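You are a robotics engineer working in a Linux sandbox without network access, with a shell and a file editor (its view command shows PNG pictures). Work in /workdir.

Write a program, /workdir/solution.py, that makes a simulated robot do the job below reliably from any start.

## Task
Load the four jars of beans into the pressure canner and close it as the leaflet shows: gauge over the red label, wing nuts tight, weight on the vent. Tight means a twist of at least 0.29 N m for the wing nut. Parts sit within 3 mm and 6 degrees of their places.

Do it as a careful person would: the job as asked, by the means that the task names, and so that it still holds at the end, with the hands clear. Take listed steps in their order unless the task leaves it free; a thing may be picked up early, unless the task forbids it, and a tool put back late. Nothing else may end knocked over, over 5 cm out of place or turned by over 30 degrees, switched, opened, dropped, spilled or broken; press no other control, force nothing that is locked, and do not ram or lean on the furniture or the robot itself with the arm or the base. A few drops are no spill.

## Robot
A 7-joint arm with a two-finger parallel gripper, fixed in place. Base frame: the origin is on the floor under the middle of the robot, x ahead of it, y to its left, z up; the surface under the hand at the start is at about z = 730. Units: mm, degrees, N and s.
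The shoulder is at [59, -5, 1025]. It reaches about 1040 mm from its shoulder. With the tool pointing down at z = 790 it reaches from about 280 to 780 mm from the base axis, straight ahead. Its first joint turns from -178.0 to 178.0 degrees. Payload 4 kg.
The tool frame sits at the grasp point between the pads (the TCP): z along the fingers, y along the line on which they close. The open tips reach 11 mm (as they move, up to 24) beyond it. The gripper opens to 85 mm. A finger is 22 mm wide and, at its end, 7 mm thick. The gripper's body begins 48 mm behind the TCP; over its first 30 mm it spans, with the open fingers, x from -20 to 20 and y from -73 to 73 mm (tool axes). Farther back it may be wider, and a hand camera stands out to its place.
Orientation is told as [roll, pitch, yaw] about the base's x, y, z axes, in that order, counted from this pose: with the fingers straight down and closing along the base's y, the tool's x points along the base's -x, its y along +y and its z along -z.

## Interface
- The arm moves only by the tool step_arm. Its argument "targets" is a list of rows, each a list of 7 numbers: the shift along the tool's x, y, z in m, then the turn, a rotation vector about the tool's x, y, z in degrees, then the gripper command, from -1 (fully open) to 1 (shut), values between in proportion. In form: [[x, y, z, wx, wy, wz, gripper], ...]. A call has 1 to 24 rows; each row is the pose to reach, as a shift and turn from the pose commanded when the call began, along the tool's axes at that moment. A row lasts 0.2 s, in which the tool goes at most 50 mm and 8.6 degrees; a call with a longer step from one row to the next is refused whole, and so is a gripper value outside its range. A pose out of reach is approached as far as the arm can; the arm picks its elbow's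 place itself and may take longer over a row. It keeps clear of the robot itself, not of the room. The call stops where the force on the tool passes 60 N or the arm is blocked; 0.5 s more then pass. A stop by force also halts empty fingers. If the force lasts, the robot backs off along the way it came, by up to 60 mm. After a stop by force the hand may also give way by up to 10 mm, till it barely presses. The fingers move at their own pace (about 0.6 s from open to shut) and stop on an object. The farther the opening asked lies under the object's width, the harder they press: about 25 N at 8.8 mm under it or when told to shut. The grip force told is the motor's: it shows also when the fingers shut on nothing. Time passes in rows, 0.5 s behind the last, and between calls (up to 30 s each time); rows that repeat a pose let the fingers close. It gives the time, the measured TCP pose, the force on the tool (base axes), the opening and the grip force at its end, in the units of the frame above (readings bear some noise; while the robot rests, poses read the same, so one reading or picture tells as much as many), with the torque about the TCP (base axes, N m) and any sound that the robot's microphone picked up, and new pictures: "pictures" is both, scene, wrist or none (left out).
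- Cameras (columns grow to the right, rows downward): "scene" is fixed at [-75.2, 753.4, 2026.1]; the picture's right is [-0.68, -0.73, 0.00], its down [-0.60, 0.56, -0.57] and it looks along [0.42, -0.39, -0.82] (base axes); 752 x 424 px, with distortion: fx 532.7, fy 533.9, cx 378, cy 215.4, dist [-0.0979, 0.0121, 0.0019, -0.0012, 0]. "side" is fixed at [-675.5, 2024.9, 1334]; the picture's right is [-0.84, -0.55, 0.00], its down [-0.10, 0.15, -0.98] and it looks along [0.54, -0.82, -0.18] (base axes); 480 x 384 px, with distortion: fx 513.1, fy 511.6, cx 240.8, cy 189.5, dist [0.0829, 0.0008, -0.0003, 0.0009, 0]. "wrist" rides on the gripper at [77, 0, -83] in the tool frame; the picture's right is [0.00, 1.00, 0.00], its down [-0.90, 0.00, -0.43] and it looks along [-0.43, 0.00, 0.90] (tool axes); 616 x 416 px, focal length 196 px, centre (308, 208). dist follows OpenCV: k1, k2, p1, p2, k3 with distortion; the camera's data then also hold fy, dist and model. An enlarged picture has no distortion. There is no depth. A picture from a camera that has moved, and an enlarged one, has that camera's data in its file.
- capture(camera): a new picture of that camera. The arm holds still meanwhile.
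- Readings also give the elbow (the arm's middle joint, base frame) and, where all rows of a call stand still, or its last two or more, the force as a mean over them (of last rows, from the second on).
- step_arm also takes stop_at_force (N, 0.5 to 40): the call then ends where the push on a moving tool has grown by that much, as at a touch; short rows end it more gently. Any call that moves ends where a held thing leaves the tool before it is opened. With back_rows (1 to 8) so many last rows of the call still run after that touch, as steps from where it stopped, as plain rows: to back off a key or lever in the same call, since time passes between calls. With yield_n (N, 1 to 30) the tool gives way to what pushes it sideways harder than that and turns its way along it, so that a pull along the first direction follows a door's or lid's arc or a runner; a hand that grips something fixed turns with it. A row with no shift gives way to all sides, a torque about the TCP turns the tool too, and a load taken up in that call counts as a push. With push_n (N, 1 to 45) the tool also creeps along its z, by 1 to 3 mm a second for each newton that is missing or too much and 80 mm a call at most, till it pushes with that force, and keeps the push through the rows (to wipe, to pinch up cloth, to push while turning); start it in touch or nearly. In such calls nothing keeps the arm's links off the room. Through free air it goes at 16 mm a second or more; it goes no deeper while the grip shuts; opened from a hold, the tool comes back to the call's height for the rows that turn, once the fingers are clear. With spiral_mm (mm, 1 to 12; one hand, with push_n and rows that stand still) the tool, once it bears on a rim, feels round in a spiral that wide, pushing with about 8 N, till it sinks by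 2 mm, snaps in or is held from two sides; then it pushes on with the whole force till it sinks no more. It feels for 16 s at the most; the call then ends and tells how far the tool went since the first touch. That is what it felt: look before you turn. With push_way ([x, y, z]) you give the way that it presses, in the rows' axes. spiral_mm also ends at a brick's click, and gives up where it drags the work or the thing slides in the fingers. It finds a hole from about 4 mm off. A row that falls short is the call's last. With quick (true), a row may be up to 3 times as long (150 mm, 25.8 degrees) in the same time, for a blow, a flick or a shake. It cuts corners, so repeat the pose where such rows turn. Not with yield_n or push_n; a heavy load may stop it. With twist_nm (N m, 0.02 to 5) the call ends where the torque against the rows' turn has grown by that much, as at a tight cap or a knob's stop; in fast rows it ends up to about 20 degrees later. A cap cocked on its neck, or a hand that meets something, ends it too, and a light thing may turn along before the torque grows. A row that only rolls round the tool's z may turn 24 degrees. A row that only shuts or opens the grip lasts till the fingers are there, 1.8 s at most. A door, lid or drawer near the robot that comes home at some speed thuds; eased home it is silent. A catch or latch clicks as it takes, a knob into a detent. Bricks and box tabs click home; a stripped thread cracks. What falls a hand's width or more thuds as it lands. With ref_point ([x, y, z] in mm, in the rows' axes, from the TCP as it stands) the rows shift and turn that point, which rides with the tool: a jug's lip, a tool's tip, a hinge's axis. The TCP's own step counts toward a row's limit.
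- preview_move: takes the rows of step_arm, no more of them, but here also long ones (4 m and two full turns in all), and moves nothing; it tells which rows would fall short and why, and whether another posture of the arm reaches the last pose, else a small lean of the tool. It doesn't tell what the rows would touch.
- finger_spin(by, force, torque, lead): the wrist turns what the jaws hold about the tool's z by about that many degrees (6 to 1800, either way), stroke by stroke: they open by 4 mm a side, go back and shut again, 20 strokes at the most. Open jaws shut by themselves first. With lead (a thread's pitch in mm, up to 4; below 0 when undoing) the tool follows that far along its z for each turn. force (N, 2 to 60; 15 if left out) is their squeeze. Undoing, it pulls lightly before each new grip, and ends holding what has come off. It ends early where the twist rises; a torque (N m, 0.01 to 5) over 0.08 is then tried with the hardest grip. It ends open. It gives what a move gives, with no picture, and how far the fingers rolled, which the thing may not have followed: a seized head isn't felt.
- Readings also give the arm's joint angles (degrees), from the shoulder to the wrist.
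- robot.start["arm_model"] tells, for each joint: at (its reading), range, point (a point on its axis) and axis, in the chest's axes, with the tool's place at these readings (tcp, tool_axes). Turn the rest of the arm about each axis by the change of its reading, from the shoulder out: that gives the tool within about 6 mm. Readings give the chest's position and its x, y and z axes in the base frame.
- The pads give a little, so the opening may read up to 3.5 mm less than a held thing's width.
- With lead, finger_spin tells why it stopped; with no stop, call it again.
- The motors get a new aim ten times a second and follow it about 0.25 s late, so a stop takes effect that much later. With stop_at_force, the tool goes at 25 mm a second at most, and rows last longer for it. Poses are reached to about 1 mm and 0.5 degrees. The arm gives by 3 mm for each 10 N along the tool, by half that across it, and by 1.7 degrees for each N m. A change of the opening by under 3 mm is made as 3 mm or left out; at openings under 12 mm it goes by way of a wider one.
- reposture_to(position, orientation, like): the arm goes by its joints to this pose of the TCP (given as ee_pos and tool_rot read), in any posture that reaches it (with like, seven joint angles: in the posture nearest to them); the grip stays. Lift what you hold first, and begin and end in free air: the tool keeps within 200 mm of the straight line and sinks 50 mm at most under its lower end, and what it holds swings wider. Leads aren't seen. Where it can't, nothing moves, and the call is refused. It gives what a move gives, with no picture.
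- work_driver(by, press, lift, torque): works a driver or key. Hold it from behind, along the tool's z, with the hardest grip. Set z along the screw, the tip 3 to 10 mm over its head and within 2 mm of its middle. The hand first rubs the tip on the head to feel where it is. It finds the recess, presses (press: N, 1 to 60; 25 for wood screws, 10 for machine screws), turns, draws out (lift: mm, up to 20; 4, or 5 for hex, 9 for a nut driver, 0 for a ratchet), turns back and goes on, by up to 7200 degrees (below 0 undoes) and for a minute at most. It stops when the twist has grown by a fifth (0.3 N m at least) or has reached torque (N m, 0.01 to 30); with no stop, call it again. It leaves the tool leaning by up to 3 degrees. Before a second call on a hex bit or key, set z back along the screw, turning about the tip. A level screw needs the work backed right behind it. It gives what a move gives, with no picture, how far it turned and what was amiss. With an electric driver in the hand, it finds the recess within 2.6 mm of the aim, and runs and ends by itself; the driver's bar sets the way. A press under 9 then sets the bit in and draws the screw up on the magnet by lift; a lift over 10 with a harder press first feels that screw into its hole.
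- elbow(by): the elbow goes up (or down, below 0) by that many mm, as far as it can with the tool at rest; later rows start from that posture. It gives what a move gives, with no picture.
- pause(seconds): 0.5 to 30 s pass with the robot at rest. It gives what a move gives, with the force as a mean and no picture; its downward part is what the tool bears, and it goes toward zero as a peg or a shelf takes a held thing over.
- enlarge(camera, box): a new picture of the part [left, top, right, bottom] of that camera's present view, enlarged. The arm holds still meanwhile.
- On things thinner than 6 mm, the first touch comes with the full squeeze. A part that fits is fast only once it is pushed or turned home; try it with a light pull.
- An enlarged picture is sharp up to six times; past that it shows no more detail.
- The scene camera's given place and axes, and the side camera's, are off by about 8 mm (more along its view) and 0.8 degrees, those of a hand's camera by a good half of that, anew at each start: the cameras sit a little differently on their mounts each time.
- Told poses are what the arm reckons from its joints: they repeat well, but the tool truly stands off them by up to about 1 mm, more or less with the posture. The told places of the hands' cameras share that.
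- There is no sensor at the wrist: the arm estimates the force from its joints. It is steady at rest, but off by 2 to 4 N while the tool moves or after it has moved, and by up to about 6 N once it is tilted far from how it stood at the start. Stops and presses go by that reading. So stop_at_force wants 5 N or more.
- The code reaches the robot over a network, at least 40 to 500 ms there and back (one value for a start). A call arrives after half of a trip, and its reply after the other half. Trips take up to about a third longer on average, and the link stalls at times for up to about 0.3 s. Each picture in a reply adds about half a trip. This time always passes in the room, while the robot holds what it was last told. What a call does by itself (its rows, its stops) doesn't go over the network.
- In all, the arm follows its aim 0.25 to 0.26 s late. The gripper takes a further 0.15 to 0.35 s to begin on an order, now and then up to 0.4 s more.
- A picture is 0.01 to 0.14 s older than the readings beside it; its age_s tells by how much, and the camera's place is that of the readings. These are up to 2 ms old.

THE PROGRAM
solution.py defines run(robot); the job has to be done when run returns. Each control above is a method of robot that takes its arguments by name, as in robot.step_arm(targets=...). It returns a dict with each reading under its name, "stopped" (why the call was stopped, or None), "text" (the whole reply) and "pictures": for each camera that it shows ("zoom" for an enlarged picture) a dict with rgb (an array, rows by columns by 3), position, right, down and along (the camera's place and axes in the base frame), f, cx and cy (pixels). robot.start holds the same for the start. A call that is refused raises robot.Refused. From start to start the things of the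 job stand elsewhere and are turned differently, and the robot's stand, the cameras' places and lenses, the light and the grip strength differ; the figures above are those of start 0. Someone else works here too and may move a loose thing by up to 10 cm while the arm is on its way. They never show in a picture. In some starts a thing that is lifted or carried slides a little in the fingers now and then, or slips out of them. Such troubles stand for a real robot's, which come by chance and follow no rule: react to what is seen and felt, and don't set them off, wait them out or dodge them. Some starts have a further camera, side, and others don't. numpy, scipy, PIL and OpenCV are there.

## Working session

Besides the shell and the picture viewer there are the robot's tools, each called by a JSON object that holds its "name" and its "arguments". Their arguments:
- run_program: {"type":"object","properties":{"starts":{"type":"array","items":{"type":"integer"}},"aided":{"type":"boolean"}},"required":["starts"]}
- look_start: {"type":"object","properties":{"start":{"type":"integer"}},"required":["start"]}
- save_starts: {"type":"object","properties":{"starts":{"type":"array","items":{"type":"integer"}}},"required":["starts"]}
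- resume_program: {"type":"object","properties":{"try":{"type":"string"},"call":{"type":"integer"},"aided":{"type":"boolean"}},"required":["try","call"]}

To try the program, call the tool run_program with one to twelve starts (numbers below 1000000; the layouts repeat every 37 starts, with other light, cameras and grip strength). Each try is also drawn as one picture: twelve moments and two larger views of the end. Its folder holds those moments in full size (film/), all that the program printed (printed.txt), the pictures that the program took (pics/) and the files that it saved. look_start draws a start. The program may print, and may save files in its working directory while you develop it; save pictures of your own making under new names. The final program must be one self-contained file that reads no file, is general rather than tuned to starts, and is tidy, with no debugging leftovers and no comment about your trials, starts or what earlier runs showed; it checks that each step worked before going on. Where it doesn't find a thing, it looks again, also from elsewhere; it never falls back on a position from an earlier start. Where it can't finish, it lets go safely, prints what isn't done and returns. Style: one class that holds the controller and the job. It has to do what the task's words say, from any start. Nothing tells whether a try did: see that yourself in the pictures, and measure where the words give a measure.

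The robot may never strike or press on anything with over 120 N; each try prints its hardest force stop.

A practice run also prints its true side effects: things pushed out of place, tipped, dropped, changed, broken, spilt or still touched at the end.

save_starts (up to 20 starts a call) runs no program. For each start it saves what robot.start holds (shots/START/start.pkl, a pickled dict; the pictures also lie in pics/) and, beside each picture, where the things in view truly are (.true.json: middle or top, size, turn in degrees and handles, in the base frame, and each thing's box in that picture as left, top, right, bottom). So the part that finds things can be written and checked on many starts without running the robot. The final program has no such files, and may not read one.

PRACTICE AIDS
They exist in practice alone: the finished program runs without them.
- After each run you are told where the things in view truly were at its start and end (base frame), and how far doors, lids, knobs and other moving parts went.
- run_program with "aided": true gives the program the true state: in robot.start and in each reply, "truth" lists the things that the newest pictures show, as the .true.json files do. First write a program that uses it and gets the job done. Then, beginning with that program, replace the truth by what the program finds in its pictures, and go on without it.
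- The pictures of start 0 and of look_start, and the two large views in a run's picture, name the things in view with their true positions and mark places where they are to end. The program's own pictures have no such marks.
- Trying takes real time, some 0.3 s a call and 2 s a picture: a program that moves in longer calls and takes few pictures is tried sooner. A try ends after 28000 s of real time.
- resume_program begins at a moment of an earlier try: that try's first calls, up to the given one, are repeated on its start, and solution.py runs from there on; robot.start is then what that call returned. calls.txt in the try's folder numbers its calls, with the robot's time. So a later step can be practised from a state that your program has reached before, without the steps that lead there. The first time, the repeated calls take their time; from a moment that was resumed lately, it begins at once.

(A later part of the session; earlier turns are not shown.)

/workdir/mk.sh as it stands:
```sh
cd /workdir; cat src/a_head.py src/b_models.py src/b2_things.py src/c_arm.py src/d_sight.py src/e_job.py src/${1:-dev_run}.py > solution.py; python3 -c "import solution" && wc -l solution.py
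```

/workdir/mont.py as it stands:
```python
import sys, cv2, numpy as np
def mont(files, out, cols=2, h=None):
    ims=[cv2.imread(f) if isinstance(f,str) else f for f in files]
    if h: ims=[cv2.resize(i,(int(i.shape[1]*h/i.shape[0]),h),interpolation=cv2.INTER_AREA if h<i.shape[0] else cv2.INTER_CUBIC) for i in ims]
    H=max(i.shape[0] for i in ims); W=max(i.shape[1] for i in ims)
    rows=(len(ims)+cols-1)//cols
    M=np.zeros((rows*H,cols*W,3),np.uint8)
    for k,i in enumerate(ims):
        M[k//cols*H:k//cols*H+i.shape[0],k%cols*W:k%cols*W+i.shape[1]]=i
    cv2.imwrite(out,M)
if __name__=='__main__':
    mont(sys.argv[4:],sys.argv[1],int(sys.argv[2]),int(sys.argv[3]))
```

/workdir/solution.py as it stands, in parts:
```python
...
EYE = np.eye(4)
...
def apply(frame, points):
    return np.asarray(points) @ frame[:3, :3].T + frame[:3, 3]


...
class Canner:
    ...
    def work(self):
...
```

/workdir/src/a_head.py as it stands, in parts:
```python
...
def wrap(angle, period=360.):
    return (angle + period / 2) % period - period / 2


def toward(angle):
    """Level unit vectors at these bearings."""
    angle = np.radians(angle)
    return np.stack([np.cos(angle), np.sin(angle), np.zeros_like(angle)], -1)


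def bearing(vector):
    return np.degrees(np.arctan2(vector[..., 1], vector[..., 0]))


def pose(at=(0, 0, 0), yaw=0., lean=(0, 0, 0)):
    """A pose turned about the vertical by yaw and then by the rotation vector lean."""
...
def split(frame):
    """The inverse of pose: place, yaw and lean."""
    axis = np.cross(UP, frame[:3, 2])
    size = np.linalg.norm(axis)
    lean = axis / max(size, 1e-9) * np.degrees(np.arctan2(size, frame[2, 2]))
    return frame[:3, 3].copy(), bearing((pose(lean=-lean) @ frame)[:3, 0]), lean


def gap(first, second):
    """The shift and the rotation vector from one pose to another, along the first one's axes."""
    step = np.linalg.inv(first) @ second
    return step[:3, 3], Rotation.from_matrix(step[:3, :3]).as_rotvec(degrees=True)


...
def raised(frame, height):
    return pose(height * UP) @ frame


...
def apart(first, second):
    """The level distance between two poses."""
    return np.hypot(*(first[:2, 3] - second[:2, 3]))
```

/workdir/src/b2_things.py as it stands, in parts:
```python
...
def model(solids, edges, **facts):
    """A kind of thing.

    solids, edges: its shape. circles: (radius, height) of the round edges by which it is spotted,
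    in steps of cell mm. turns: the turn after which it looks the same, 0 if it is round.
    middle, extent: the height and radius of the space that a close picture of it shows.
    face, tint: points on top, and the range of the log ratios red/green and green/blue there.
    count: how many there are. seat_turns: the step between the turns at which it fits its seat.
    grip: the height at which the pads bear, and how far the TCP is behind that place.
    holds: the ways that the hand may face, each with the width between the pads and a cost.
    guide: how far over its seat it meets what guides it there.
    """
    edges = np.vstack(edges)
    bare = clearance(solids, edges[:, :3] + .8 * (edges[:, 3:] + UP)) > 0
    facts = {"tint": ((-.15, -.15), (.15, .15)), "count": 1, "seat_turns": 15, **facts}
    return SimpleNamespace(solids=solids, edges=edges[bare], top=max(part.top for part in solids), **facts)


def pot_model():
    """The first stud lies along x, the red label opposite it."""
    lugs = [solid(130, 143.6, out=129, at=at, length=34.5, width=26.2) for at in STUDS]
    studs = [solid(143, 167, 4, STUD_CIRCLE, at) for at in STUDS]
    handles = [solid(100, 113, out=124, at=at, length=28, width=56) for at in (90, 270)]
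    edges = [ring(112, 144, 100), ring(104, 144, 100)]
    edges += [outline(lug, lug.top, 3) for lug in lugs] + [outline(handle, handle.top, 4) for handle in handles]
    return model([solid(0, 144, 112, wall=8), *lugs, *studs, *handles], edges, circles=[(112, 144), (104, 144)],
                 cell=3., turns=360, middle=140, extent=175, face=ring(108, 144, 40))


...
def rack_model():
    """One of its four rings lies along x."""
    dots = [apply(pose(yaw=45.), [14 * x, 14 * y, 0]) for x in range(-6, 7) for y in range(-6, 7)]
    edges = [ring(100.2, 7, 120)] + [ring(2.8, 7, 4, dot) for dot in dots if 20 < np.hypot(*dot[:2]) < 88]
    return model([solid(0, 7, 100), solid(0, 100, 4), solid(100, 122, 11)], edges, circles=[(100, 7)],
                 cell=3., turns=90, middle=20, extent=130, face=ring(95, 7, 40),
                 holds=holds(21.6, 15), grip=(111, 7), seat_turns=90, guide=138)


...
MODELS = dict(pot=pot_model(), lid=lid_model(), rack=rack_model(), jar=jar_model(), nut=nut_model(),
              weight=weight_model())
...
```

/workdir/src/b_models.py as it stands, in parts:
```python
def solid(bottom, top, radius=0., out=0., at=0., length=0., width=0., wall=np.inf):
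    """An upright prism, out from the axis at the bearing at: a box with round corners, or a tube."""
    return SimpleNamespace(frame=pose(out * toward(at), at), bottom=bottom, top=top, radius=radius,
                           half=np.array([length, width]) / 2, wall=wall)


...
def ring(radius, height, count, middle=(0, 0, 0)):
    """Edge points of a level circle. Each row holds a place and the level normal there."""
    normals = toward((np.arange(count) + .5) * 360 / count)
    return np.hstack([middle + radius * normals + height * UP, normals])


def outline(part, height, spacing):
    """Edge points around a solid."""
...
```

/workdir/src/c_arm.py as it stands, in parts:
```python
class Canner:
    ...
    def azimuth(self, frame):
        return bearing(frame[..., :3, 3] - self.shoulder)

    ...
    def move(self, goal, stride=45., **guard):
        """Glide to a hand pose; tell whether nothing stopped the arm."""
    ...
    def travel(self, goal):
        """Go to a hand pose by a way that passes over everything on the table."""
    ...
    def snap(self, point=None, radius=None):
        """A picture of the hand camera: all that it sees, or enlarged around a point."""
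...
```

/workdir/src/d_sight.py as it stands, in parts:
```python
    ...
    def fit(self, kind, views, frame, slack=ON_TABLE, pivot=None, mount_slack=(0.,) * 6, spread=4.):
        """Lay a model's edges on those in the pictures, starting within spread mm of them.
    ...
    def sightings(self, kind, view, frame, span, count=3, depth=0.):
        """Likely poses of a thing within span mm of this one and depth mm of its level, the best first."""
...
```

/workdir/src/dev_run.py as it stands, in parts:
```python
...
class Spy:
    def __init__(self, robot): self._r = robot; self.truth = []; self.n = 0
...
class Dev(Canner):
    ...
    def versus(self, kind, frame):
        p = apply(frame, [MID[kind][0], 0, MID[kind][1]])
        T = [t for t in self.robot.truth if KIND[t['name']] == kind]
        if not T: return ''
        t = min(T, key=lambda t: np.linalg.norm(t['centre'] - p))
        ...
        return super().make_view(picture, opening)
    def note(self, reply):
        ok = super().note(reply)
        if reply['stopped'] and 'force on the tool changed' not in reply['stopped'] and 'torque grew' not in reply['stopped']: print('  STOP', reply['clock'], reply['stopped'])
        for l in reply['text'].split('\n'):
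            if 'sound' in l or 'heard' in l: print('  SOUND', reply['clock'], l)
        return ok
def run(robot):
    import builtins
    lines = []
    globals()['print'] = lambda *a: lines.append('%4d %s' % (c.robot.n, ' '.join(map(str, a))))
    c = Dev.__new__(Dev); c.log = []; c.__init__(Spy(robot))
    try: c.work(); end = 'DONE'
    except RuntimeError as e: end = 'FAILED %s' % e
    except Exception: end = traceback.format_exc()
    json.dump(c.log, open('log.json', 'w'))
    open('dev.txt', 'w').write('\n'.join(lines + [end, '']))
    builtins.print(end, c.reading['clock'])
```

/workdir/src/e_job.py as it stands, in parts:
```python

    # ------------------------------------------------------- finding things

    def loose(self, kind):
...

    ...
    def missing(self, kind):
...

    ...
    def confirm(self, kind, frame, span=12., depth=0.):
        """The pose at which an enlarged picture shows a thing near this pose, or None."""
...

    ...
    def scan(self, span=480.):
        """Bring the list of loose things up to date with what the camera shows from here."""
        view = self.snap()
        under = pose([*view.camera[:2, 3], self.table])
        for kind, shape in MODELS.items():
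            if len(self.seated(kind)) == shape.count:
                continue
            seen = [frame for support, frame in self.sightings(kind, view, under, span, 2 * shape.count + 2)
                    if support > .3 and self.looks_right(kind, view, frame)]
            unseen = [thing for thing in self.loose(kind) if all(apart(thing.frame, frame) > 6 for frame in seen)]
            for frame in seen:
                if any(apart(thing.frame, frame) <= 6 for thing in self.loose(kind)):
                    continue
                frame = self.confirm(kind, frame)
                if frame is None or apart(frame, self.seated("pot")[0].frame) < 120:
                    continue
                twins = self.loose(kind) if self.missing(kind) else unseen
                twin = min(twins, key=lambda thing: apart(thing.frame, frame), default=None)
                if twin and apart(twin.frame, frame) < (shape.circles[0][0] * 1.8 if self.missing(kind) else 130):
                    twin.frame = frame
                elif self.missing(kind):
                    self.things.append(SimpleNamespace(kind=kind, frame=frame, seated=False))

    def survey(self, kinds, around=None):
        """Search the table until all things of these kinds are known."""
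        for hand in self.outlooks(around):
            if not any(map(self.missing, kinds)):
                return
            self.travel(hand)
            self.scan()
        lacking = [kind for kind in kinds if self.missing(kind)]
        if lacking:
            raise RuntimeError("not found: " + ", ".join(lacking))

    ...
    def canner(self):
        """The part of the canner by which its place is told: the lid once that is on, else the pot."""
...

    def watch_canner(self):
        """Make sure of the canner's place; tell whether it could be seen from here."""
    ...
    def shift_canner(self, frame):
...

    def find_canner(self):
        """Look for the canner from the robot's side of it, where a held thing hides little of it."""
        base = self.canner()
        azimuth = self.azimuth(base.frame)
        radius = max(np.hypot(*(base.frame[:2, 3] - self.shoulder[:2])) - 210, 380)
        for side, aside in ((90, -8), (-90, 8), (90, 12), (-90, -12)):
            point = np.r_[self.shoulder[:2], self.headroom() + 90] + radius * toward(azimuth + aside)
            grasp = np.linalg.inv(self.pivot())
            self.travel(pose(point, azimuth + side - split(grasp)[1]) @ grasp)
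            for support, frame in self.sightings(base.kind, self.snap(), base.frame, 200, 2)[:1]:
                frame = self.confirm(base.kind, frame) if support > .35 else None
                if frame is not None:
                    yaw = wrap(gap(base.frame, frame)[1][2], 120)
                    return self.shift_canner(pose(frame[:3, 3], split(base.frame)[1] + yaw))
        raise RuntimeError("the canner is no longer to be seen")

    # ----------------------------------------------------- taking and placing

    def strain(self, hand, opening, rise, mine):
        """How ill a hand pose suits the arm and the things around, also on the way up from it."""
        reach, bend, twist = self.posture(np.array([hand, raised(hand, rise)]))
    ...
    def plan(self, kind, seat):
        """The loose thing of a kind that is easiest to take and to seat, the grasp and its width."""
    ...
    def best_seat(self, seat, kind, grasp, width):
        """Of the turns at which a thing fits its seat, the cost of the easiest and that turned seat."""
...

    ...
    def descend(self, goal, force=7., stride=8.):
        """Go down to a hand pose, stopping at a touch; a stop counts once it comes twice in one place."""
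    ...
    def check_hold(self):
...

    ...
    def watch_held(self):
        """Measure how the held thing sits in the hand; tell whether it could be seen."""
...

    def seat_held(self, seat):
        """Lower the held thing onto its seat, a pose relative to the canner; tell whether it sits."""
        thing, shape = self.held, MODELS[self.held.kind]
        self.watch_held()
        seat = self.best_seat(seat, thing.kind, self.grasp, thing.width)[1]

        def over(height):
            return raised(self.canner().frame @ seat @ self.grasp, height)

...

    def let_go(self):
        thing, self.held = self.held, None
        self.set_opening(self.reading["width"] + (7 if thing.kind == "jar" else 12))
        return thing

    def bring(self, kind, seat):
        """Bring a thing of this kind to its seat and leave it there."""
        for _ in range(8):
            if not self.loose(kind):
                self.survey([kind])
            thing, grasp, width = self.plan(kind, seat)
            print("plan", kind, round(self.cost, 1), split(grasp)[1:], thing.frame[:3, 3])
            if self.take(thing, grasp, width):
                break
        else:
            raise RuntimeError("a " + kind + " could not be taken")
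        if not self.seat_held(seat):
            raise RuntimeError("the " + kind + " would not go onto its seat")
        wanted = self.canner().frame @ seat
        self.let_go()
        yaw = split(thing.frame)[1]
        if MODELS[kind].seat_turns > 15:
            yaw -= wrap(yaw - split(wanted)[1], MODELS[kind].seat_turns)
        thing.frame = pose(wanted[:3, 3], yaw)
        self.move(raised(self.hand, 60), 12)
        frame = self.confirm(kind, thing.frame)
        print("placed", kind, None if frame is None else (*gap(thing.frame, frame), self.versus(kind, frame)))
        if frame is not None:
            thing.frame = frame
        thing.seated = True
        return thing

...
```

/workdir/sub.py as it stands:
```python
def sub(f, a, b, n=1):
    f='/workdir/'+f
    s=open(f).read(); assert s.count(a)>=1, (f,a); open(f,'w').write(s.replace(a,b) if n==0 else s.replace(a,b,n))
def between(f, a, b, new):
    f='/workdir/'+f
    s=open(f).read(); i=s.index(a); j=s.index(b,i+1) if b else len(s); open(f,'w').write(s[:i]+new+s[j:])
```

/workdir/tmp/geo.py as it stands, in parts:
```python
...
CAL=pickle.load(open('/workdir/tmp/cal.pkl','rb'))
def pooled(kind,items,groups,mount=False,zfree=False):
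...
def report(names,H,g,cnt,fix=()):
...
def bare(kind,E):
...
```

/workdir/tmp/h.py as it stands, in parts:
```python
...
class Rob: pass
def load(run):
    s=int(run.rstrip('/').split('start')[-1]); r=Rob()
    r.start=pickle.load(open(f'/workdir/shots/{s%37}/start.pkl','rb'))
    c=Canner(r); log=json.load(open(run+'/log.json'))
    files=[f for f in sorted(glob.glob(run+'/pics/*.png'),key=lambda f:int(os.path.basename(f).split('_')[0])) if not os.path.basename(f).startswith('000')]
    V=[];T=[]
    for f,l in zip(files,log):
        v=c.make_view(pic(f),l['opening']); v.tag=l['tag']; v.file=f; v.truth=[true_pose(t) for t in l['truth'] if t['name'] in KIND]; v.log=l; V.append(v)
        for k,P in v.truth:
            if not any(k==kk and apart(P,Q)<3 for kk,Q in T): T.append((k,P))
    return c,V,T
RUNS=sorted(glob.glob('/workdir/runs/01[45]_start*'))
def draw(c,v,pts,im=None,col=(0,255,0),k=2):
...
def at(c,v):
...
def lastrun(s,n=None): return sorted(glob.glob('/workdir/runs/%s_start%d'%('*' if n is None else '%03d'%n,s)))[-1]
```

View /workdir/tmp/a.png

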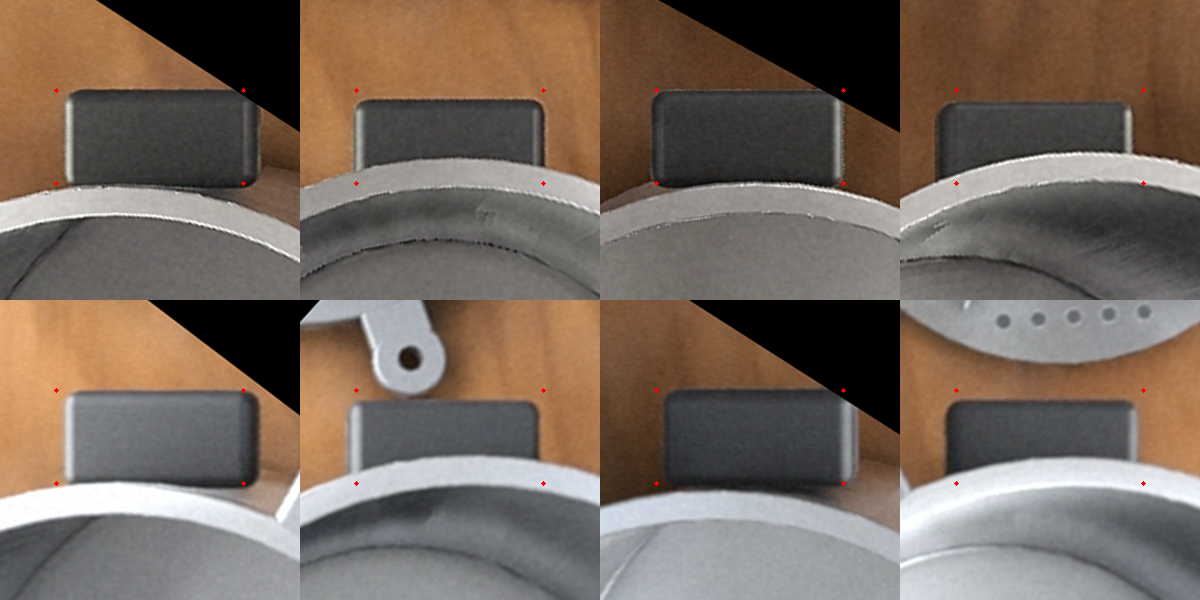

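```bash
cd /workdir; python3 - <<'EOF'
from sub import *
sub('src/b2_things.py','solid(100, 113, out=124','solid(94, 106, out=124')
sub('src/b2_things.py','[14 * x, 14 * y, 0]','[13.83 * x, 13.83 * y, 0]')
between('src/e_job.py','                twins = self.loose(kind) if','    def survey(','''                near = [thing for thing in self.loose(kind) if apart(thing.frame, frame) < shape.circles[0][0] * 1.8]
                if not near and not self.missing(kind):
                    near = [thing for thing in unseen if apart(thing.frame, frame) < 130]
                if near:
                    min(near, key=lambda thing: apart(thing.frame, frame)).frame = frame
                elif self.missing(kind):
                    self.things.append(SimpleNamespace(kind=kind, frame=frame, seated=False))

''')
between('src/e_job.py','    def find_canner(','    # ---------------------------------------------------'+'-- taking','''    def find_canner(self):
        """Look for the canner from beside it, where a held thing does not hide it."""
        base = self.canner()
        radius = np.hypot(*(base.frame[:2, 3] - self.shoulder[:2]))
        aside = np.degrees(np.arccos(np.clip((radius ** 2 + 470 ** 2 - 350 ** 2) / (2 * radius * 470), -1, 1)))
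        aside *= 1 if self.azimuth(self.hand) > self.azimuth(base.frame) else -1
        for turn in (aside, -aside, .7 * aside, -.7 * aside):
            point = np.r_[self.shoulder[:2], self.table + 390] + 470 * toward(self.azimuth(base.frame) + turn)
            self.travel(pose(point, bearing(base.frame[:3, 3] - point) + 80 * np.sign(turn)))
            for support, frame in self.sightings(base.kind, self.snap(), base.frame, 200, 2)[:1]:
                frame = self.confirm(base.kind, frame) if support > .35 else None
                if frame is not None:
                    yaw = wrap(gap(base.frame, frame)[1][2], 120)
                    print("canner", gap(base.frame, frame)[0], round(yaw, 1))
                    if apart(base.frame, frame) > 5 or abs(yaw) > 2.5:
                        self.shift_canner(pose(frame[:3, 3], split(base.frame)[1] + yaw))
                    return
        raise RuntimeError("the canner is no longer to be seen")

''')
between('src/e_job.py','    def seat_held(','    def let_go(','''    def hover(self, kind, seat):
        """How far over its seat a thing is held while the canner is looked at."""
        return max(MODELS[kind].guide + 23, self.table + 180 - (self.canner().frame @ seat)[2, 3])

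    def aim(self, kind, seat, grasp):
        """Bring the hand over a seat, and measure the canner's place from there."""
        for _ in range(3):
            self.travel(raised(self.canner().frame @ seat @ grasp, self.hover(kind, seat)))
            self.check_hold()
            if self.watch_canner():
                return
            print("canner not seen")
            self.find_canner()
        raise RuntimeError("the canner could not be measured")

    def seat_held(self, seat):
        """Lower the held thing onto its seat, a pose relative to the canner; tell whether it sits."""
        thing, shape = self.held, MODELS[self.held.kind]
        self.watch_held()
        seat = self.best_seat(seat, thing.kind, self.grasp, thing.width)[1]

        def over(height):
            return raised(self.canner().frame @ seat @ self.grasp, height)

        entry = shape.guide + 8
        for attempt in range(4):
            if shape.wide:
                self.find_canner()
                self.travel(over(self.hover(thing.kind, seat)))
            else:
                self.aim(thing.kind, seat, self.grasp)
            self.check_hold()
            self.watch_held()
            self.move(over(self.hover(thing.kind, seat)), 10)
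            if self.descend(over(entry)):
                self.watch_held()
                self.move(over(entry), 5)
                self.descend(over(-4), stride=2.5 if shape.guide < 40 else 8.)
            left = gap(self.canner().frame @ seat, thing.frame)
            print("seat", thing.kind, attempt, *left, self.reading["ft_force"])
            if left[0][2] < 3:
                return True
            if abs(left[0][2] - shape.guide) < 5:
                down = self.hand[2, :3] * [-1, 1, 1]
                self.note(self.robot.step_arm(targets=[[0, 0, 0, 0, 0, 0, 1]] * 8, push_n=9, spiral_mm=4,
                                              push_way=down.tolist(), pictures="none"))
                left = gap(self.canner().frame @ seat, thing.frame)
                print("spiral", *left, self.reading["ft_force"], self.reading["text"].split("\\n")[-1])
                if left[0][2] < 3:
                    return True
        return False

''')
sub('src/e_job.py','''        for _ in range(8):
            if not self.loose(kind):
                self.survey([kind])
            thing, grasp, width = self.plan(kind, seat)
''','''        for attempt in range(8):
            if not self.loose(kind):
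                self.survey([kind])
            thing, grasp, width = self.plan(kind, seat)
            if MODELS[kind].wide and not attempt:
                self.aim(kind, self.best_seat(seat, kind, grasp, width)[1], grasp)
''')
sub('src/b2_things.py','top=max(part.top for part in solids), **facts)','top=max(part.top for part in solids),\n                           wide=facts["extent"] > 100, **facts)')
sub('src/dev_run.py','    def note(self','''    def let_go(self):
        t = self.held
        self.robot.capture(camera='wrist'); a = self.versus(t.kind, t.frame)
        super().let_go()
        self.robot.capture(camera='wrist'); print('release', a, self.versus(t.kind, t.frame))
        return t
    def note(self''')
EOF
cd tmp; cat > q.py <<'EOF'
from geo import *
items=[]
for run in RUNS:
    c,V,T=load(run); c.mount_error,P=CAL[run]; P[2,3]=730; C=[v for v in V if v.tag=='calib']
    P=c.fit('pot',C,P,mount_slack=(5,5,5,.5,.5,.5),spread=2); items.append((c,C,P))
S=MODELS['pot'].solids
L=bare('pot',[outline(l,143.6,3) for l in S[1:4]]); end=np.abs((L[:,:2]*L[:,3:5]).sum(1))>100
H=bare('pot',[outline(l,106,3) for l in S[7:9]]); he=np.abs((H[:,:2]*H[:,3:5]).sum(1))>100
report(*pooled('pot',items,dict(out=ring(112,144,100),inn=ring(104,144,100),lugside=L[~end],lugend=L[end],hs=H[~he],he=H[he]),mount=True))
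EOF
python3 q.py; cd ..; sh mk.sh
```

```text
  out        dr 0.19 (0.15) dz -0.20 (0.30) found 4207/4400
  inn        dr 0.14 (0.15) dz -0.65 (0.29) found 4273/4400
  lugside    dr 0.25 (0.06) dz -0.65 (0.37) found 2662/2850
  lugend     dr 0.45 (0.11) dz -0.66 (0.42) found 1457/1954
  hs         dr 0.22 (0.15) dz -0.78 (0.62) found 732/872
  he         dr -0.06 (0.20) dz -1.77 (0.63) found 1166/1291
1093 solution.py
```

{"name": "run_program", "arguments": {"starts": [0], "aided": true}}

```text
start 0: the program ran to its end; ended at 943 s after 446 calls; force stops 0; side effects: none; picture: runs/020_start0/film.png
truly, at the start (base frame, mm): canner pot middle [577.0, 65.0, 813.0], turned -90.0 degrees; jar rack middle [585.0, 339.0, 792.0], turned -86.0 degrees; bean jar middle [437.0, 503.0, 782.0], turned 96.0 degrees; bean jar middle [399.0, 99.0, 782.0], turned -88.0 degrees; bean jar middle [388.0, 329.0, 782.0], turned 128.0 degrees; bean jar middle [388.0, 215.0, 782.0], turned 66.0 degrees; canner lid middle [616.0, -240.0, 768.0], turned -101.0 degrees; vent weight middle [375.0, -274.0, 750.0], turned -52.0 degrees; wing nut middle [414.0, -49.0, 742.0], turned 86.0 degrees; wing nut middle [353.0, -100.0, 742.0], turned -166.0 degrees; wing nut middle [421.0, -160.0, 742.0], turned 42.0 degrees
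truly, at the end (base frame, mm): canner pot middle [574.0, 63.0, 813.0], turned -91.0 degrees; jar rack middle [558.0, 65.0, 798.0], turned -92.0 degrees; bean jar middle [600.0, 22.0, 796.0], turned -11.0 degrees; bean jar middle [516.0, 25.0, 796.0], turned -30.0 degrees; bean jar middle [603.0, 108.0, 796.0], turned 126.0 degrees; bean jar middle [519.0, 110.0, 796.0], turned -11.0 degrees; canner lid middle [575.0, 64.0, 906.0], turned -91.0 degrees; vent weight middle [375.0, -274.0, 750.0], turned -52.0 degrees; wing nut middle [414.0, -49.0, 742.0], turned 86.0 degrees; wing nut middle [689.0, 61.0, 895.0], turned 179.0 degrees; wing nut middle [421.0, -160.0, 742.0], turned 42.0 degrees; leaflet middle [862.0, 422.0, 863.0], turned -90.0 degrees
FAILED a wing nut did not come tight 943.0
```

```bash
cd /workdir && cat $(ls -d runs/*_start0 | tail -1)/dev.txt | cut -c1-200
```

```text
  58 plan rack 0.4 (np.float64(59.99999999999999), array([0., 0., 0.])) [585.1 339.2 729.9]
  66 grip rack [0.1 0.2 0.6] [ 0.2 -0.1 -0. ]
  69 held rack 0.82 [ 0.5 -0.5 -0.3] [-0.1 -0.3  0. ] true[ 0.4 -1.1 -0. ] tilt 0/0
  73 canner [-0.9 -2.   0. ] 0.4
  76 held rack 0.8 [-0.1 -0.1 -0.2] [-0.1  0.1 -0. ] true[ 0.1 -0.9  0.8] tilt 0/0
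  79 held rack 0.78 [-0.  -0.1 -0.2] [-0.   0.1 -0. ] true[ 0.6 -0.7  0.8] tilt 0/0
  82 seat rack 0 [ 0.7  0.2 -0.6] [-0.  -0.1 -0.1] [0.9, -0.6, 4.1]
  85 release true[1.6 0.5 0.8] tilt 0/0 true[0.6 0.5 0.8] tilt 0/0
  87 placed rack (array([-0.,  2.,  0.]), array([ 0. ,  0. , -0.1]), 'true[-0.3 -1.1  0.1] tilt 0/0')
  87 plan jar 3.0 (np.float64(45.0), array([ 8.5, -8.5,  0. ])) [387.7 330.  729.9]
  98 grip jar [-1.  -0.7 -0.4] [-0.3  0.5 -0.2]
 101 held jar 0.87 [-0.2 -0.4 -1.1] [-0.1  0.1 -0. ] true[ 0.1 -0.8  0.1] tilt 0/0
 106 held jar 0.86 [0.1 0.9 0.2] [ 0.5  0.  -0.3] true[-0.3 -1.1 -0.1] tilt 0/1
 110 held jar 0.79 [0.3 0.1 0. ] [-0.1 -0.2  0.2] true[ 0.  -1.1  0.2] tilt 0/0
 113 seat jar 0 [ 1.1  0.1 -0.2] [-0.  -0.1 -0.1] [-2.2, -0.5, 4.0]
 116 release true[0.8 0.6 0.3] tilt 0/0 true[0.8 0.6 0.3] tilt 0/0
 118 placed jar (array([1.7, 1.6, 0. ]), array([0. , 0. , 0.3]), 'true[ 0.  -0.9  0.1] tilt 0/0')
 118 plan jar 3.4 (np.float64(59.99999999999999), array([10.4, -6. ,  0. ])) [437.4 495.1 729.9]
 126 plan jar 3.4 (np.float64(59.99999999999999), array([10.4, -6. ,  0. ])) [437.3 503.7 729.9]
 133 grip jar [ 0.5 -1.8 -0.6] [-0.8 -0.4  0.8]
 136 held jar 0.84 [-1.7  0.6 -0.4] [ 0.3  0.7 -1. ] true[ 1.  -0.5  0.4] tilt 0/1
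 144 held jar 0.8 [1.5 4.6 1.2] [ 2.7 -0.6 -0.6] true[-2.4 -0.6 -0.6] tilt 1/3
 148 held jar 0.82 [-1.2 -4.6 -0.7] [-2.9  0.5  0.7] true[-1.1 -1.9 -0. ] tilt 3/3
 152 seat jar 0 [-0.3  0.3  0.1] [0.1 0.2 0.4] [-0.2, -1.6, 0.7]
 155 release true[ 0.  -1.6  0. ] tilt 0/0 true[ 0.  -0.6  0. ] tilt 0/0
 157 placed jar (array([-1.3,  0.8,  0. ]), array([0. , 0. , 0.2]), 'true[-0.8 -1.6  0.1] tilt 0/0')
 157 plan jar 3.5 (np.float64(29.999999999999993), array([-6. , 10.4,  0. ])) [387.8 216.4 729.9]
 169 grip jar [-1.4  0.6 -0.1] [0.3 1.  0.8]
 172 held jar 0.79 [-0.1 -1.2 -0.4] [-0.9 -0.1 -0.9] true[ 0.6  0.6 -0.2] tilt 0/1
 178 held jar 0.69 [1.9 0.7 0.1] [ 0.4 -1.2 -0.3] true[ 0.4 -0.7 -0.5] tilt 1/1
 182 held jar 0.74 [0.8 0.6 0.3] [ 0.2 -0.2  0. ] true[-0.5 -1.   0.2] tilt 1/0
 186 seat jar 0 [ 0.3 -0.   0.8] [-0.1 -0.  -0.1] [-0.2, -1.1, -2.5]
 189 release true[ 1.   0.  -0.7] tilt 1/0 true[ 1.   0.  -0.7] tilt 0/0
 191 placed jar (array([-0.9,  2.1,  0. ]), array([ 0. ,  0. , -0.2]), 'true[-0.7 -1.6  0.1] tilt 0/0')
 191 plan jar 2.3 (np.float64(-14.999999999999996), array([ 2.1,  7.7, -0. ])) [397.8 100.7 729.9]
 200 grip jar [ 6.8 -1.6  1.8] [-0.9 -4.4  0.3]
 203 held jar 0.86 [-6.8  0.7 -1.4] [ 0.7  4.3 -0.2] true[ 2.9 -1.6  1.3] tilt 0/4
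 209 held jar 0.79 [ 0.6 -1.2  0.1] [-0.7 -0.3 -0.5] true[1.6 1.3 1.8] tilt 5/1
 213 held jar 0.8 [0.4 0.3 0.2] [ 0.2 -0.2  0.2] true[1.6 1.1 1.5] tilt 4/0
 216 seat jar 0 [-0.8 -0.7 -1.5] [ 0.1  0.2 -0.1] [-0.4, 0.1, 2.4]
 219 release true[1.  0.8 1.6] tilt 0/0 true[1.  0.8 1.6] tilt 0/0
 221 placed jar (array([ 1.7, -0.5,  0. ]), array([ 0.,  0., -0.]), 'true[ 0.  -1.3  0.1] tilt 0/0')
 225 plan lid 2.9 (np.float64(-90.00000000000001), array([0., 0., 0.])) [ 597.9 -234.4  729.9]
 235 grip lid [-0.   0.   0.2] [ 0.  -0.1 -0. ]
 238 held lid 0.71 [-0.4 -0.1  0.3] [ 0.2  0.1 -0.2] true[ 0.2 -1.  -0. ] tilt 0/0
 243 canner [1.9 0.1 0. ] 1.2
 246 held lid 0.69 [ 0.1 -0.1 -0.4] [-0.5 -0.1 -0. ] true[-0.3 -0.8  0.2] tilt 0/1
 249 held lid 0.68 [-0.1 -0.1 -0. ] [ 0.1  0.  -0.1] true[ 0.2 -1.1  0.9] tilt 0/0
 252 seat lid 0 [ 0.1  0.7 -0.1] [-0.1 -0.   0.3] [-0.5, -1.6, -3.7]
 255 release true[ 1.2 -1.1  0.2] tilt 0/0 true[ 1.2 -1.1  0.2] tilt 0/0
 257 placed lid (array([1.3, 0.7, 0. ]), array([0. , 0. , 0.3]), 'true[ 0.  -1.   0.1] tilt 0/0')
 257 plan nut 1.2 (np.float64(0.0), array([0., 4., 0.])) [352.5 -96.8 729.9]
 268 grip nut [ 0.3 -0.   0.1] [-0.  -1.2  0. ]
 271 held nut 0.7 [-0.1 -0.1 -0.1] [0.5 0.1 0.3] true[ 0.  -1.3  0.7] tilt 0/0
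 276 held nut 0.67 [-0.4  0.  -0.7] [ 0.1 -1.5  0.4] true[ 1.  -0.8  0.8] tilt 0/1
 279 held nut 0.66 [0.3 0.  0.1] [ 0.2 -0.2 -0.2] true[-0.2 -1.2  1. ] tilt 1/0
 282 seat nut 0 [-0.3 -0.5  4.5] [-0.2  0.3 -0.1] [-0.3, -0.3, 2.8]
 283   STOP 468.6 stopped in row 8: it sank and bears again, or is held from two sides; the commanded pose is now the measured one
 283 spiral [-1.1 -0.8 -2.4] [0.6 0.  0. ] [0.9, -0.6, 2.5] stopped in row 8: it sank and bears again, or is held from two sides; the commanded pose is now the measured one
 286 release true[2.2 0.6 2.5] tilt 20/1 true[2.2 0.6 2.5] tilt 20/1
 288 placed nut (array([ 4.7, -0.3,  0. ]), array([ 0. ,  0. , -1.3]), 'true[-3.2 -1.5  0.1] tilt 20/0')
 291 stroke 0 0.57 [-0.  -0.   0.4] [0.  0.  1.1] 23.4 0.0 [6.7, 51.4, 2.0, 43.9, -1.4, 84.9, 7.9]
 297 stroke 1 0.09 [ 0.   0.  -0.9] [0.  0.  2.4] 22.2 0.0 [0.0, 52.3, -17.2, 43.9, 13.4, 84.9, 100.2]
 299 fork stopped (array([-0.2,  0. ,  6.8]), array([0.3, 0.1, 0.1]))
 305 stroke 2 0.08 [0.  0.  1.1] [ 0.   0.  -4.5] 23.6 0.0 [0.0, 52.2, -17.3, 44.3, 13.6, 84.6, 99.8]
 307 fork stopped (array([ 0.2, -0.1,  6.9]), array([-0.1,  0.2, -0.1]))
 313 stroke 3 0.17 [0.  0.  0.5] [ 0.  0. -8.] 22.3 0.0 [0.0, 52.5, -17.3, 44.0, 13.6, 84.7, 99.9]
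 315 fork stopped (array([-0.1, -0.2,  6.7]), array([-0.1, -0.4, -0.2]))
 321 stroke 4 0.18 [0.  0.  0.3] [ 0.  0. -9.] 21.5 0.0 [0.1, 52.4, -17.2, 44.2, 13.6, 84.7, 99.7]
 323 fork stopped (array([0.4, 0.5, 6.9]), array([0. , 0. , 0.2]))
 329 stroke 5 0.16 [0. 0. 1.] [ 0.   0.  -7.7] 21.6 0.0 [0.0, 52.5, -17.4, 44.4, 13.7, 84.4, 99.4]
 331 fork stopped (array([0.3, 0. , 6.8]), array([-0.1, -0. ,  0. ]))
 337 stroke 6 0.18 [0.  0.  1.1] [ 0.   0.  -6.1] 21.1 0.0 [-0.1, 52.5, -17.4, 44.2, 13.5, 84.5, 99.7]
 339 fork stopped (array([-0. ,  0.7,  6.9]), array([-0.2, -0.2,  0.2]))
 345 stroke 7 0.23 [ 0.   0.  -1.5] [ 0.   0.  -9.5] 17.8 0.0 [-0.1, 52.6, -17.4, 44.2, 13.6, 84.6, 99.9]
 347 fork stopped (array([ 0.2, -0.2,  6.5]), array([-0. , -0.2, -0.1]))
 353 stroke 8 0.22 [ 0.   0.  -1.8] [ 0.   0.  -6.1] 16.9 0.0 [0.2, 52.5, -17.3, 44.4, 13.8, 84.5, 99.6]
 355 fork stopped (array([-0.1, -0.2,  6.9]), array([-0.1, -0.2,  0.1]))
 361 stroke 9 0.17 [0.  0.  0.7] [ 0.   0.  -7.4] 18.8 0.0 [-0.2, 52.3, -17.5, 44.8, 13.7, 84.2, 99.5]
 363 fork stopped (array([ 0. , -0.5,  6.7]), array([0.3, 0.1, 0.1]))
 369 stroke 10 0.19 [0.  0.  0.7] [ 0.   0.  -3.6] 18.1 0.0 [0.1, 52.6, -17.5, 44.3, 14.1, 84.5, 99.7]
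 371 fork stopped (array([-0.9, -0.1,  6.8]), array([-0.2,  0.1, -0.1]))
 377 stroke 11 0.16 [ 0.   0.  -1.2] [ 0.   0.  -9.1] 15.7 0.0 [-0.1, 52.6, -17.4, 44.6, 13.7, 84.2, 99.7]
 379 fork stopped (array([0.3, 0.2, 6.7]), array([0., 0., 0.]))
 385 stroke 12 0.14 [ 0.   0.  -1.1] [ 0.   0.  -8.3] 15.2 0.0 [-0.2, 52.4, -17.5, 45.1, 13.8, 83.7, 99.7]
 387 fork stopped (array([0.3, 0. , 6.8]), array([0.2, 0.1, 0.1]))
 393 stroke 13 0.09 [0.  0.  0.4] [0.  0.  0.6] 16.0 0.0 [0.1, 53.1, -17.4, 43.8, 13.7, 84.9, 99.9]
 395 fork stopped (array([-0.2, -0.4,  8.9]), array([-0.6,  0.3, -0.1]))
 401 stroke 14 0.05 [ 0.   0.  -0.6] [ 0.   0.  -4.8] 14.3 0.0 [-0.1, 52.4, -17.4, 45.5, 13.8, 83.3, 99.4]
 403 fork stopped (array([-0.1, -0.3,  8.9]), array([0.1, 0.1, 0.1]))
 409 stroke 15 0.08 [ 0.   0.  -0.1] [ 0.   0.  -6.3] 14.3 0.0 [-0.2, 52.6, -17.7, 45.1, 14.1, 83.8, 99.5]
 411 fork stopped (array([-0.3, -0.2,  9.7]), array([-0.3, -0.3,  0. ]))
 417 stroke 16 0.07 [ 0.   0.  -0.1] [ 0.   0.  -6.8] 14.3 0.0 [-0.3, 52.6, -17.8, 45.2, 14.1, 83.5, 99.6]
 419 fork stopped (array([-0.5, -1. ,  9.3]), array([ 0.3,  0.2, -0.1]))
 425 stroke 17 0.06 [0.  0.  0.1] [ 0.   0.  -4.6] 14.5 0.0 [-0.5, 52.5, -18.3, 45.3, 14.4, 83.5, 99.4]
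 427 fork stopped (array([-0.2, -0.5,  9.5]), array([ 0.3,  0.2, -0.2]))
 433 stroke 18 0.02 [ 0.   0.  -0.1] [ 0.   0.  -4.2] 14.3 0.0 [-0.5, 52.8, -18.4, 44.7, 14.6, 84.1, 99.4]
 435 fork stopped (array([ 0.2, -1.1,  9.3]), array([-0.3, -0.1, -0.2]))
 441 stroke 19 0.05 [ 0.   0.  -1.8] [ 0.   0.  -2.7] 12.6 0.0 [-0.4, 53.0, -18.3, 44.3, 14.5, 84.4, 99.6]
 443 fork stopped (array([-0.3, -0. ,  9.6]), array([ 0.1, -0.1, -0.1]))
FAILED a wing nut did not come tight
```

```bash
cd /workdir/tmp; python3 - <<'EOF'
s=open('h.py').read()
s=s.replace("""    V=[];T=[]
    for f,l in zip(files,log):
""","""    V=[];T=[]
    if 'call' in log[0]:
        byn={int(os.path.basename(f).split('_')[0]):f for f in files}
        if all(l['call'] in byn for l in log): files=[byn[l['call']] for l in log]
    for f,l in zip(files,log):
        if only and not only(l): continue
""").replace("def load(run):","def load(run,only=None):")
open('h.py','w').write(s)
EOF
ls ../runs/020_start0/pics | sed -n '1,12p;150,160p' | tr '\n' ' '; sed -n 268,290p ../runs/020_start0/calls.txt | cut -c1-150
cat > q.py <<'EOF'
from h import *
c,V,T=load(lastrun(0),lambda l:266<l['call']<292)
for v in V: print(v.log['call'],v.tag,v.file[-16:])
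ims=[cv2.resize(v.rgb[...,::-1],(616,416)) for v in V[:6]]
cv2.imwrite('a.png',np.vstack([np.hstack(ims[:3]),np.hstack(ims[3:6])]))
EOF
python3 q.py
```

```text
000_scene.json 000_scene.png 000_side.json 000_side.png 000_wrist.json 000_wrist.png 003_wrist.json 003_wrist.png 007_zoom.json 007_zoom.png 010_zoom.json 010_zoom.png 186_zoom.png 192_wrist.json 192_wrist.png 193_zoom.json 193_zoom.png 194_zoom.json 194_zoom.png 195_zoom.json 195_zoom.png 199_zoom.json 199_zoom.png 268 442.9 s enlarge
269 444.7 s step_arm
270 447.6 s step_arm
271 447.7 s enlarge
272 450.9 s step_arm
273 455.1 s step_arm
274 456.2 s step_arm
275 456.4 s enlarge
276 456.7 s enlarge
277 457.7 s step_arm
278 458.9 s step_arm
279 459.1 s enlarge
280 460.1 s step_arm
281 462.6 s step_arm
282 464.3 s step_arm
283 468.6 s step_arm
284 468.8 s capture
285 470.4 s step_arm
286 470.6 s capture
287 473.1 s step_arm
288 473.3 s enlarge
289 474.9 s step_arm
290 475.9 s step_arm
268 close_up grip take bring ics/267_zoom.png
271 close_up watch_held seat_held bring ics/270_zoom.png
275 close_up watch_canner aim seat_held bring ics/274_zoom.png
276 close_up watch_held seat_held bring cs/278_wrist.png
279 close_up watch_held seat_held bring ics/279_zoom.png
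288 close_up confirm bring ics/282_zoom.png
291 close_up tighten ics/285_zoom.png
```

View /workdir/tmp/a.png

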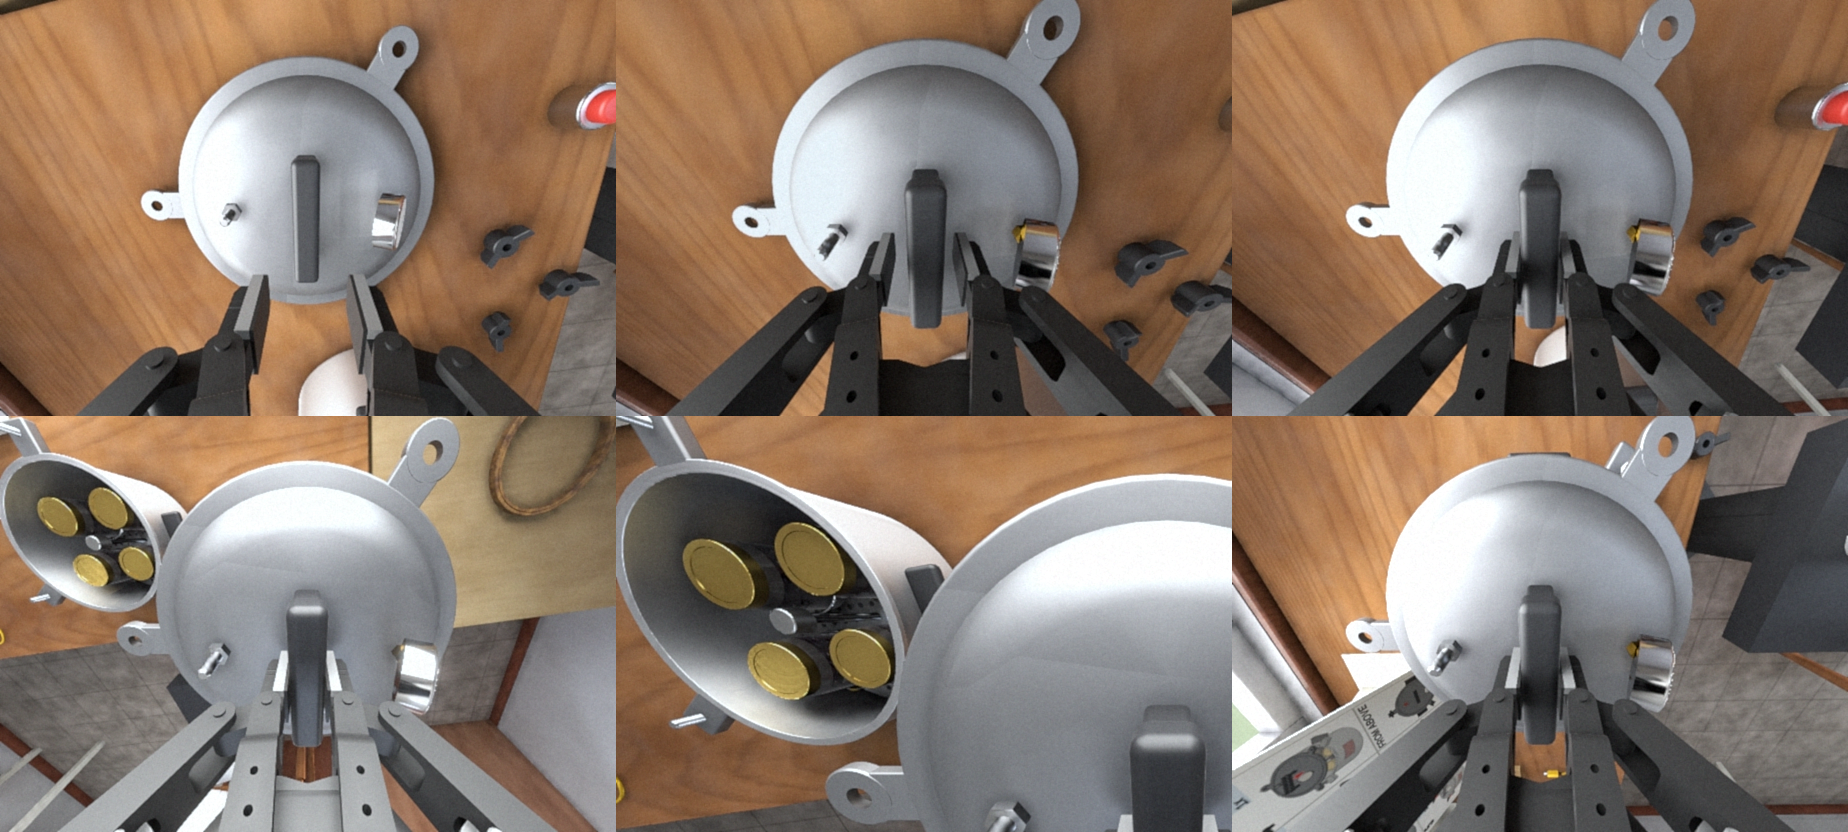

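```bash
cd /workdir/tmp; python3 - <<'EOF'
s=open('h.py').read()
a=s.index("        byn="); b=s.index("    for f,l in zip(files,log):")
s=s[:a]+"""        calls=[l.split() for l in open(run+'/calls.txt') if l[0].isdigit()]
        P=[int(w[0]) for w in calls if w[-1] in ('capture','enlarge')]
        off=int(calls[-1][0])-log[-1].get('last',int(calls[-1][0]))
        P=P[len(P)-len(files):]
        byn=dict(zip(P,files)); files=[byn[l['call']+off] for l in log]
"""+s[b:]
open('h.py','w').write(s)
EOF
python3 q.py >/dev/null; sed -i 's/266<l/269<l/' q.py; python3 q.py
```

```text
271 close_up watch_held seat_held bring ics/309_zoom.png
275 close_up watch_canner aim seat_held bring ics/313_zoom.png
276 close_up watch_held seat_held bring ics/314_zoom.png
279 close_up watch_held seat_held bring ics/317_zoom.png
288 close_up confirm bring ics/327_zoom.png
291 close_up tighten ics/330_zoom.png
```

View /workdir/tmp/a.png

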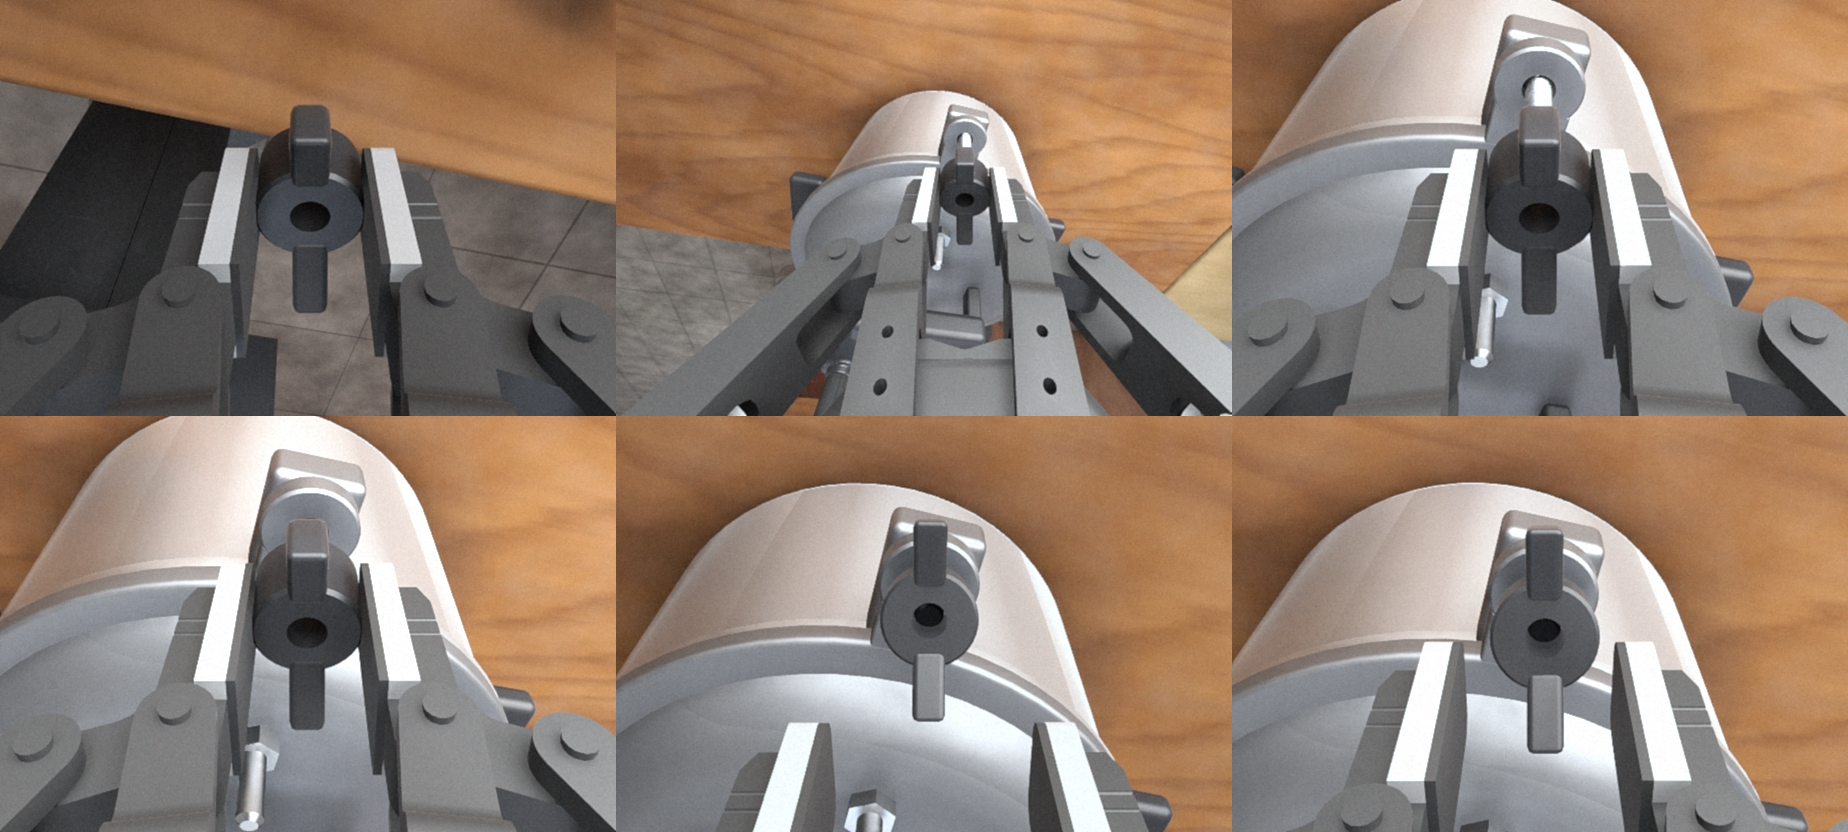

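```bash
cd /workdir; cat > mkres.py <<'EOF'
"usage: mkres.py run call body.py -> solution.py that resumes with the state logged at/before that call"
import sys, json, glob, subprocess, pickle
run, call, body = sys.argv[1], int(sys.argv[2]), sys.argv[3]
d = glob.glob('/workdir/runs/%s*' % run)[0]
log = json.load(open(d + '/log.json'))
l = dict([l for l in log if l['call'] <= call][-1]); l['truth'] = []
w = json.load(open(d + '/pics/000_wrist.json'))
s = pickle.load(open('/workdir/shots/0/start.pkl', 'rb'))
dev = open('/workdir/src/dev_run.py').read()
dev = dev.replace("c = Dev.__new__(Dev); c.log = []; c.__init__(Spy(robot))", "c = resumed(robot)").replace("c.work()", "experiment(c)")
dev += '''
STATE = json.loads(%r)
def resumed(robot):
    c = Dev.__new__(Dev); c.log = []; c.robot = Spy(robot); c.reading = {}; c.held = None; c.grasp = EYE
    c.note(robot.start); S = STATE
    robot.start.setdefault('pictures', {})
    robot.start['pictures']['wrist'] = dict(rgb=np.zeros((416, 616, 3)), f=%r, cx=%r, cy=%r)
    c.shoulder = np.array([59., -5, 1025]); c.table = S['table']
    for k in ('mount', 'mount_error', 'white', 'wood'): setattr(c, k, np.array(S[k]))
    c.things = [SimpleNamespace(kind=t['kind'], frame=np.array(t['frame']), seated=t['seated'], seeming=EYE, width=c.reading['width']) for t in S['things']]
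    c.opening = c.reading['width']
    for t, a in zip(c.things, S['things']):
        if a['held']: c.held = t; c.grasp = np.linalg.inv(t.frame) @ c.hand; c.opening = 0
    return c
''' % (json.dumps(l), w['f'], w['cx'], w['cy'])
open('/workdir/src/dev_tmp.py', 'w').write(dev + open(body).read())
subprocess.run(['sh', '/workdir/mk.sh', 'dev_tmp'])
EOF
cat > tmp/e1.py <<'EOF'
def experiment(c):
    nut = c.held; lid = c.canner().frame
    seat = pose(apply(lid, [133, 0, 23]), split(nut.frame)[1])
    for dx, dy in [(0,0),(0,0),(.7,0),(-.7,0),(0,.7),(0,-.7),(1.4,0),(-1.4,0),(0,1.4),(0,-1.4),(0,2.1),(0,-2.1),(2.1,0),(-2.1,0),(0,0)]:
        c.move(raised(c.hand, 10), 4)
        c.watch_held()
        c.move(seat @ pose((dx, dy, 9)) @ c.grasp, 4)
        a = gap(seat, nut.frame)[0]
        ok = c.move(seat @ pose((dx, dy, 0)) @ c.grasp, 1.5, stop_at_force=5)
        c.robot.capture(camera='wrist')
        print('TRY', dx, dy, ok, a, gap(seat, nut.frame)[0], c.reading['ft_force'], c.versus('nut', nut.frame))
EOF
python3 mkres.py 020 279 tmp/e1.py
```

```text
1118 solution.py
```

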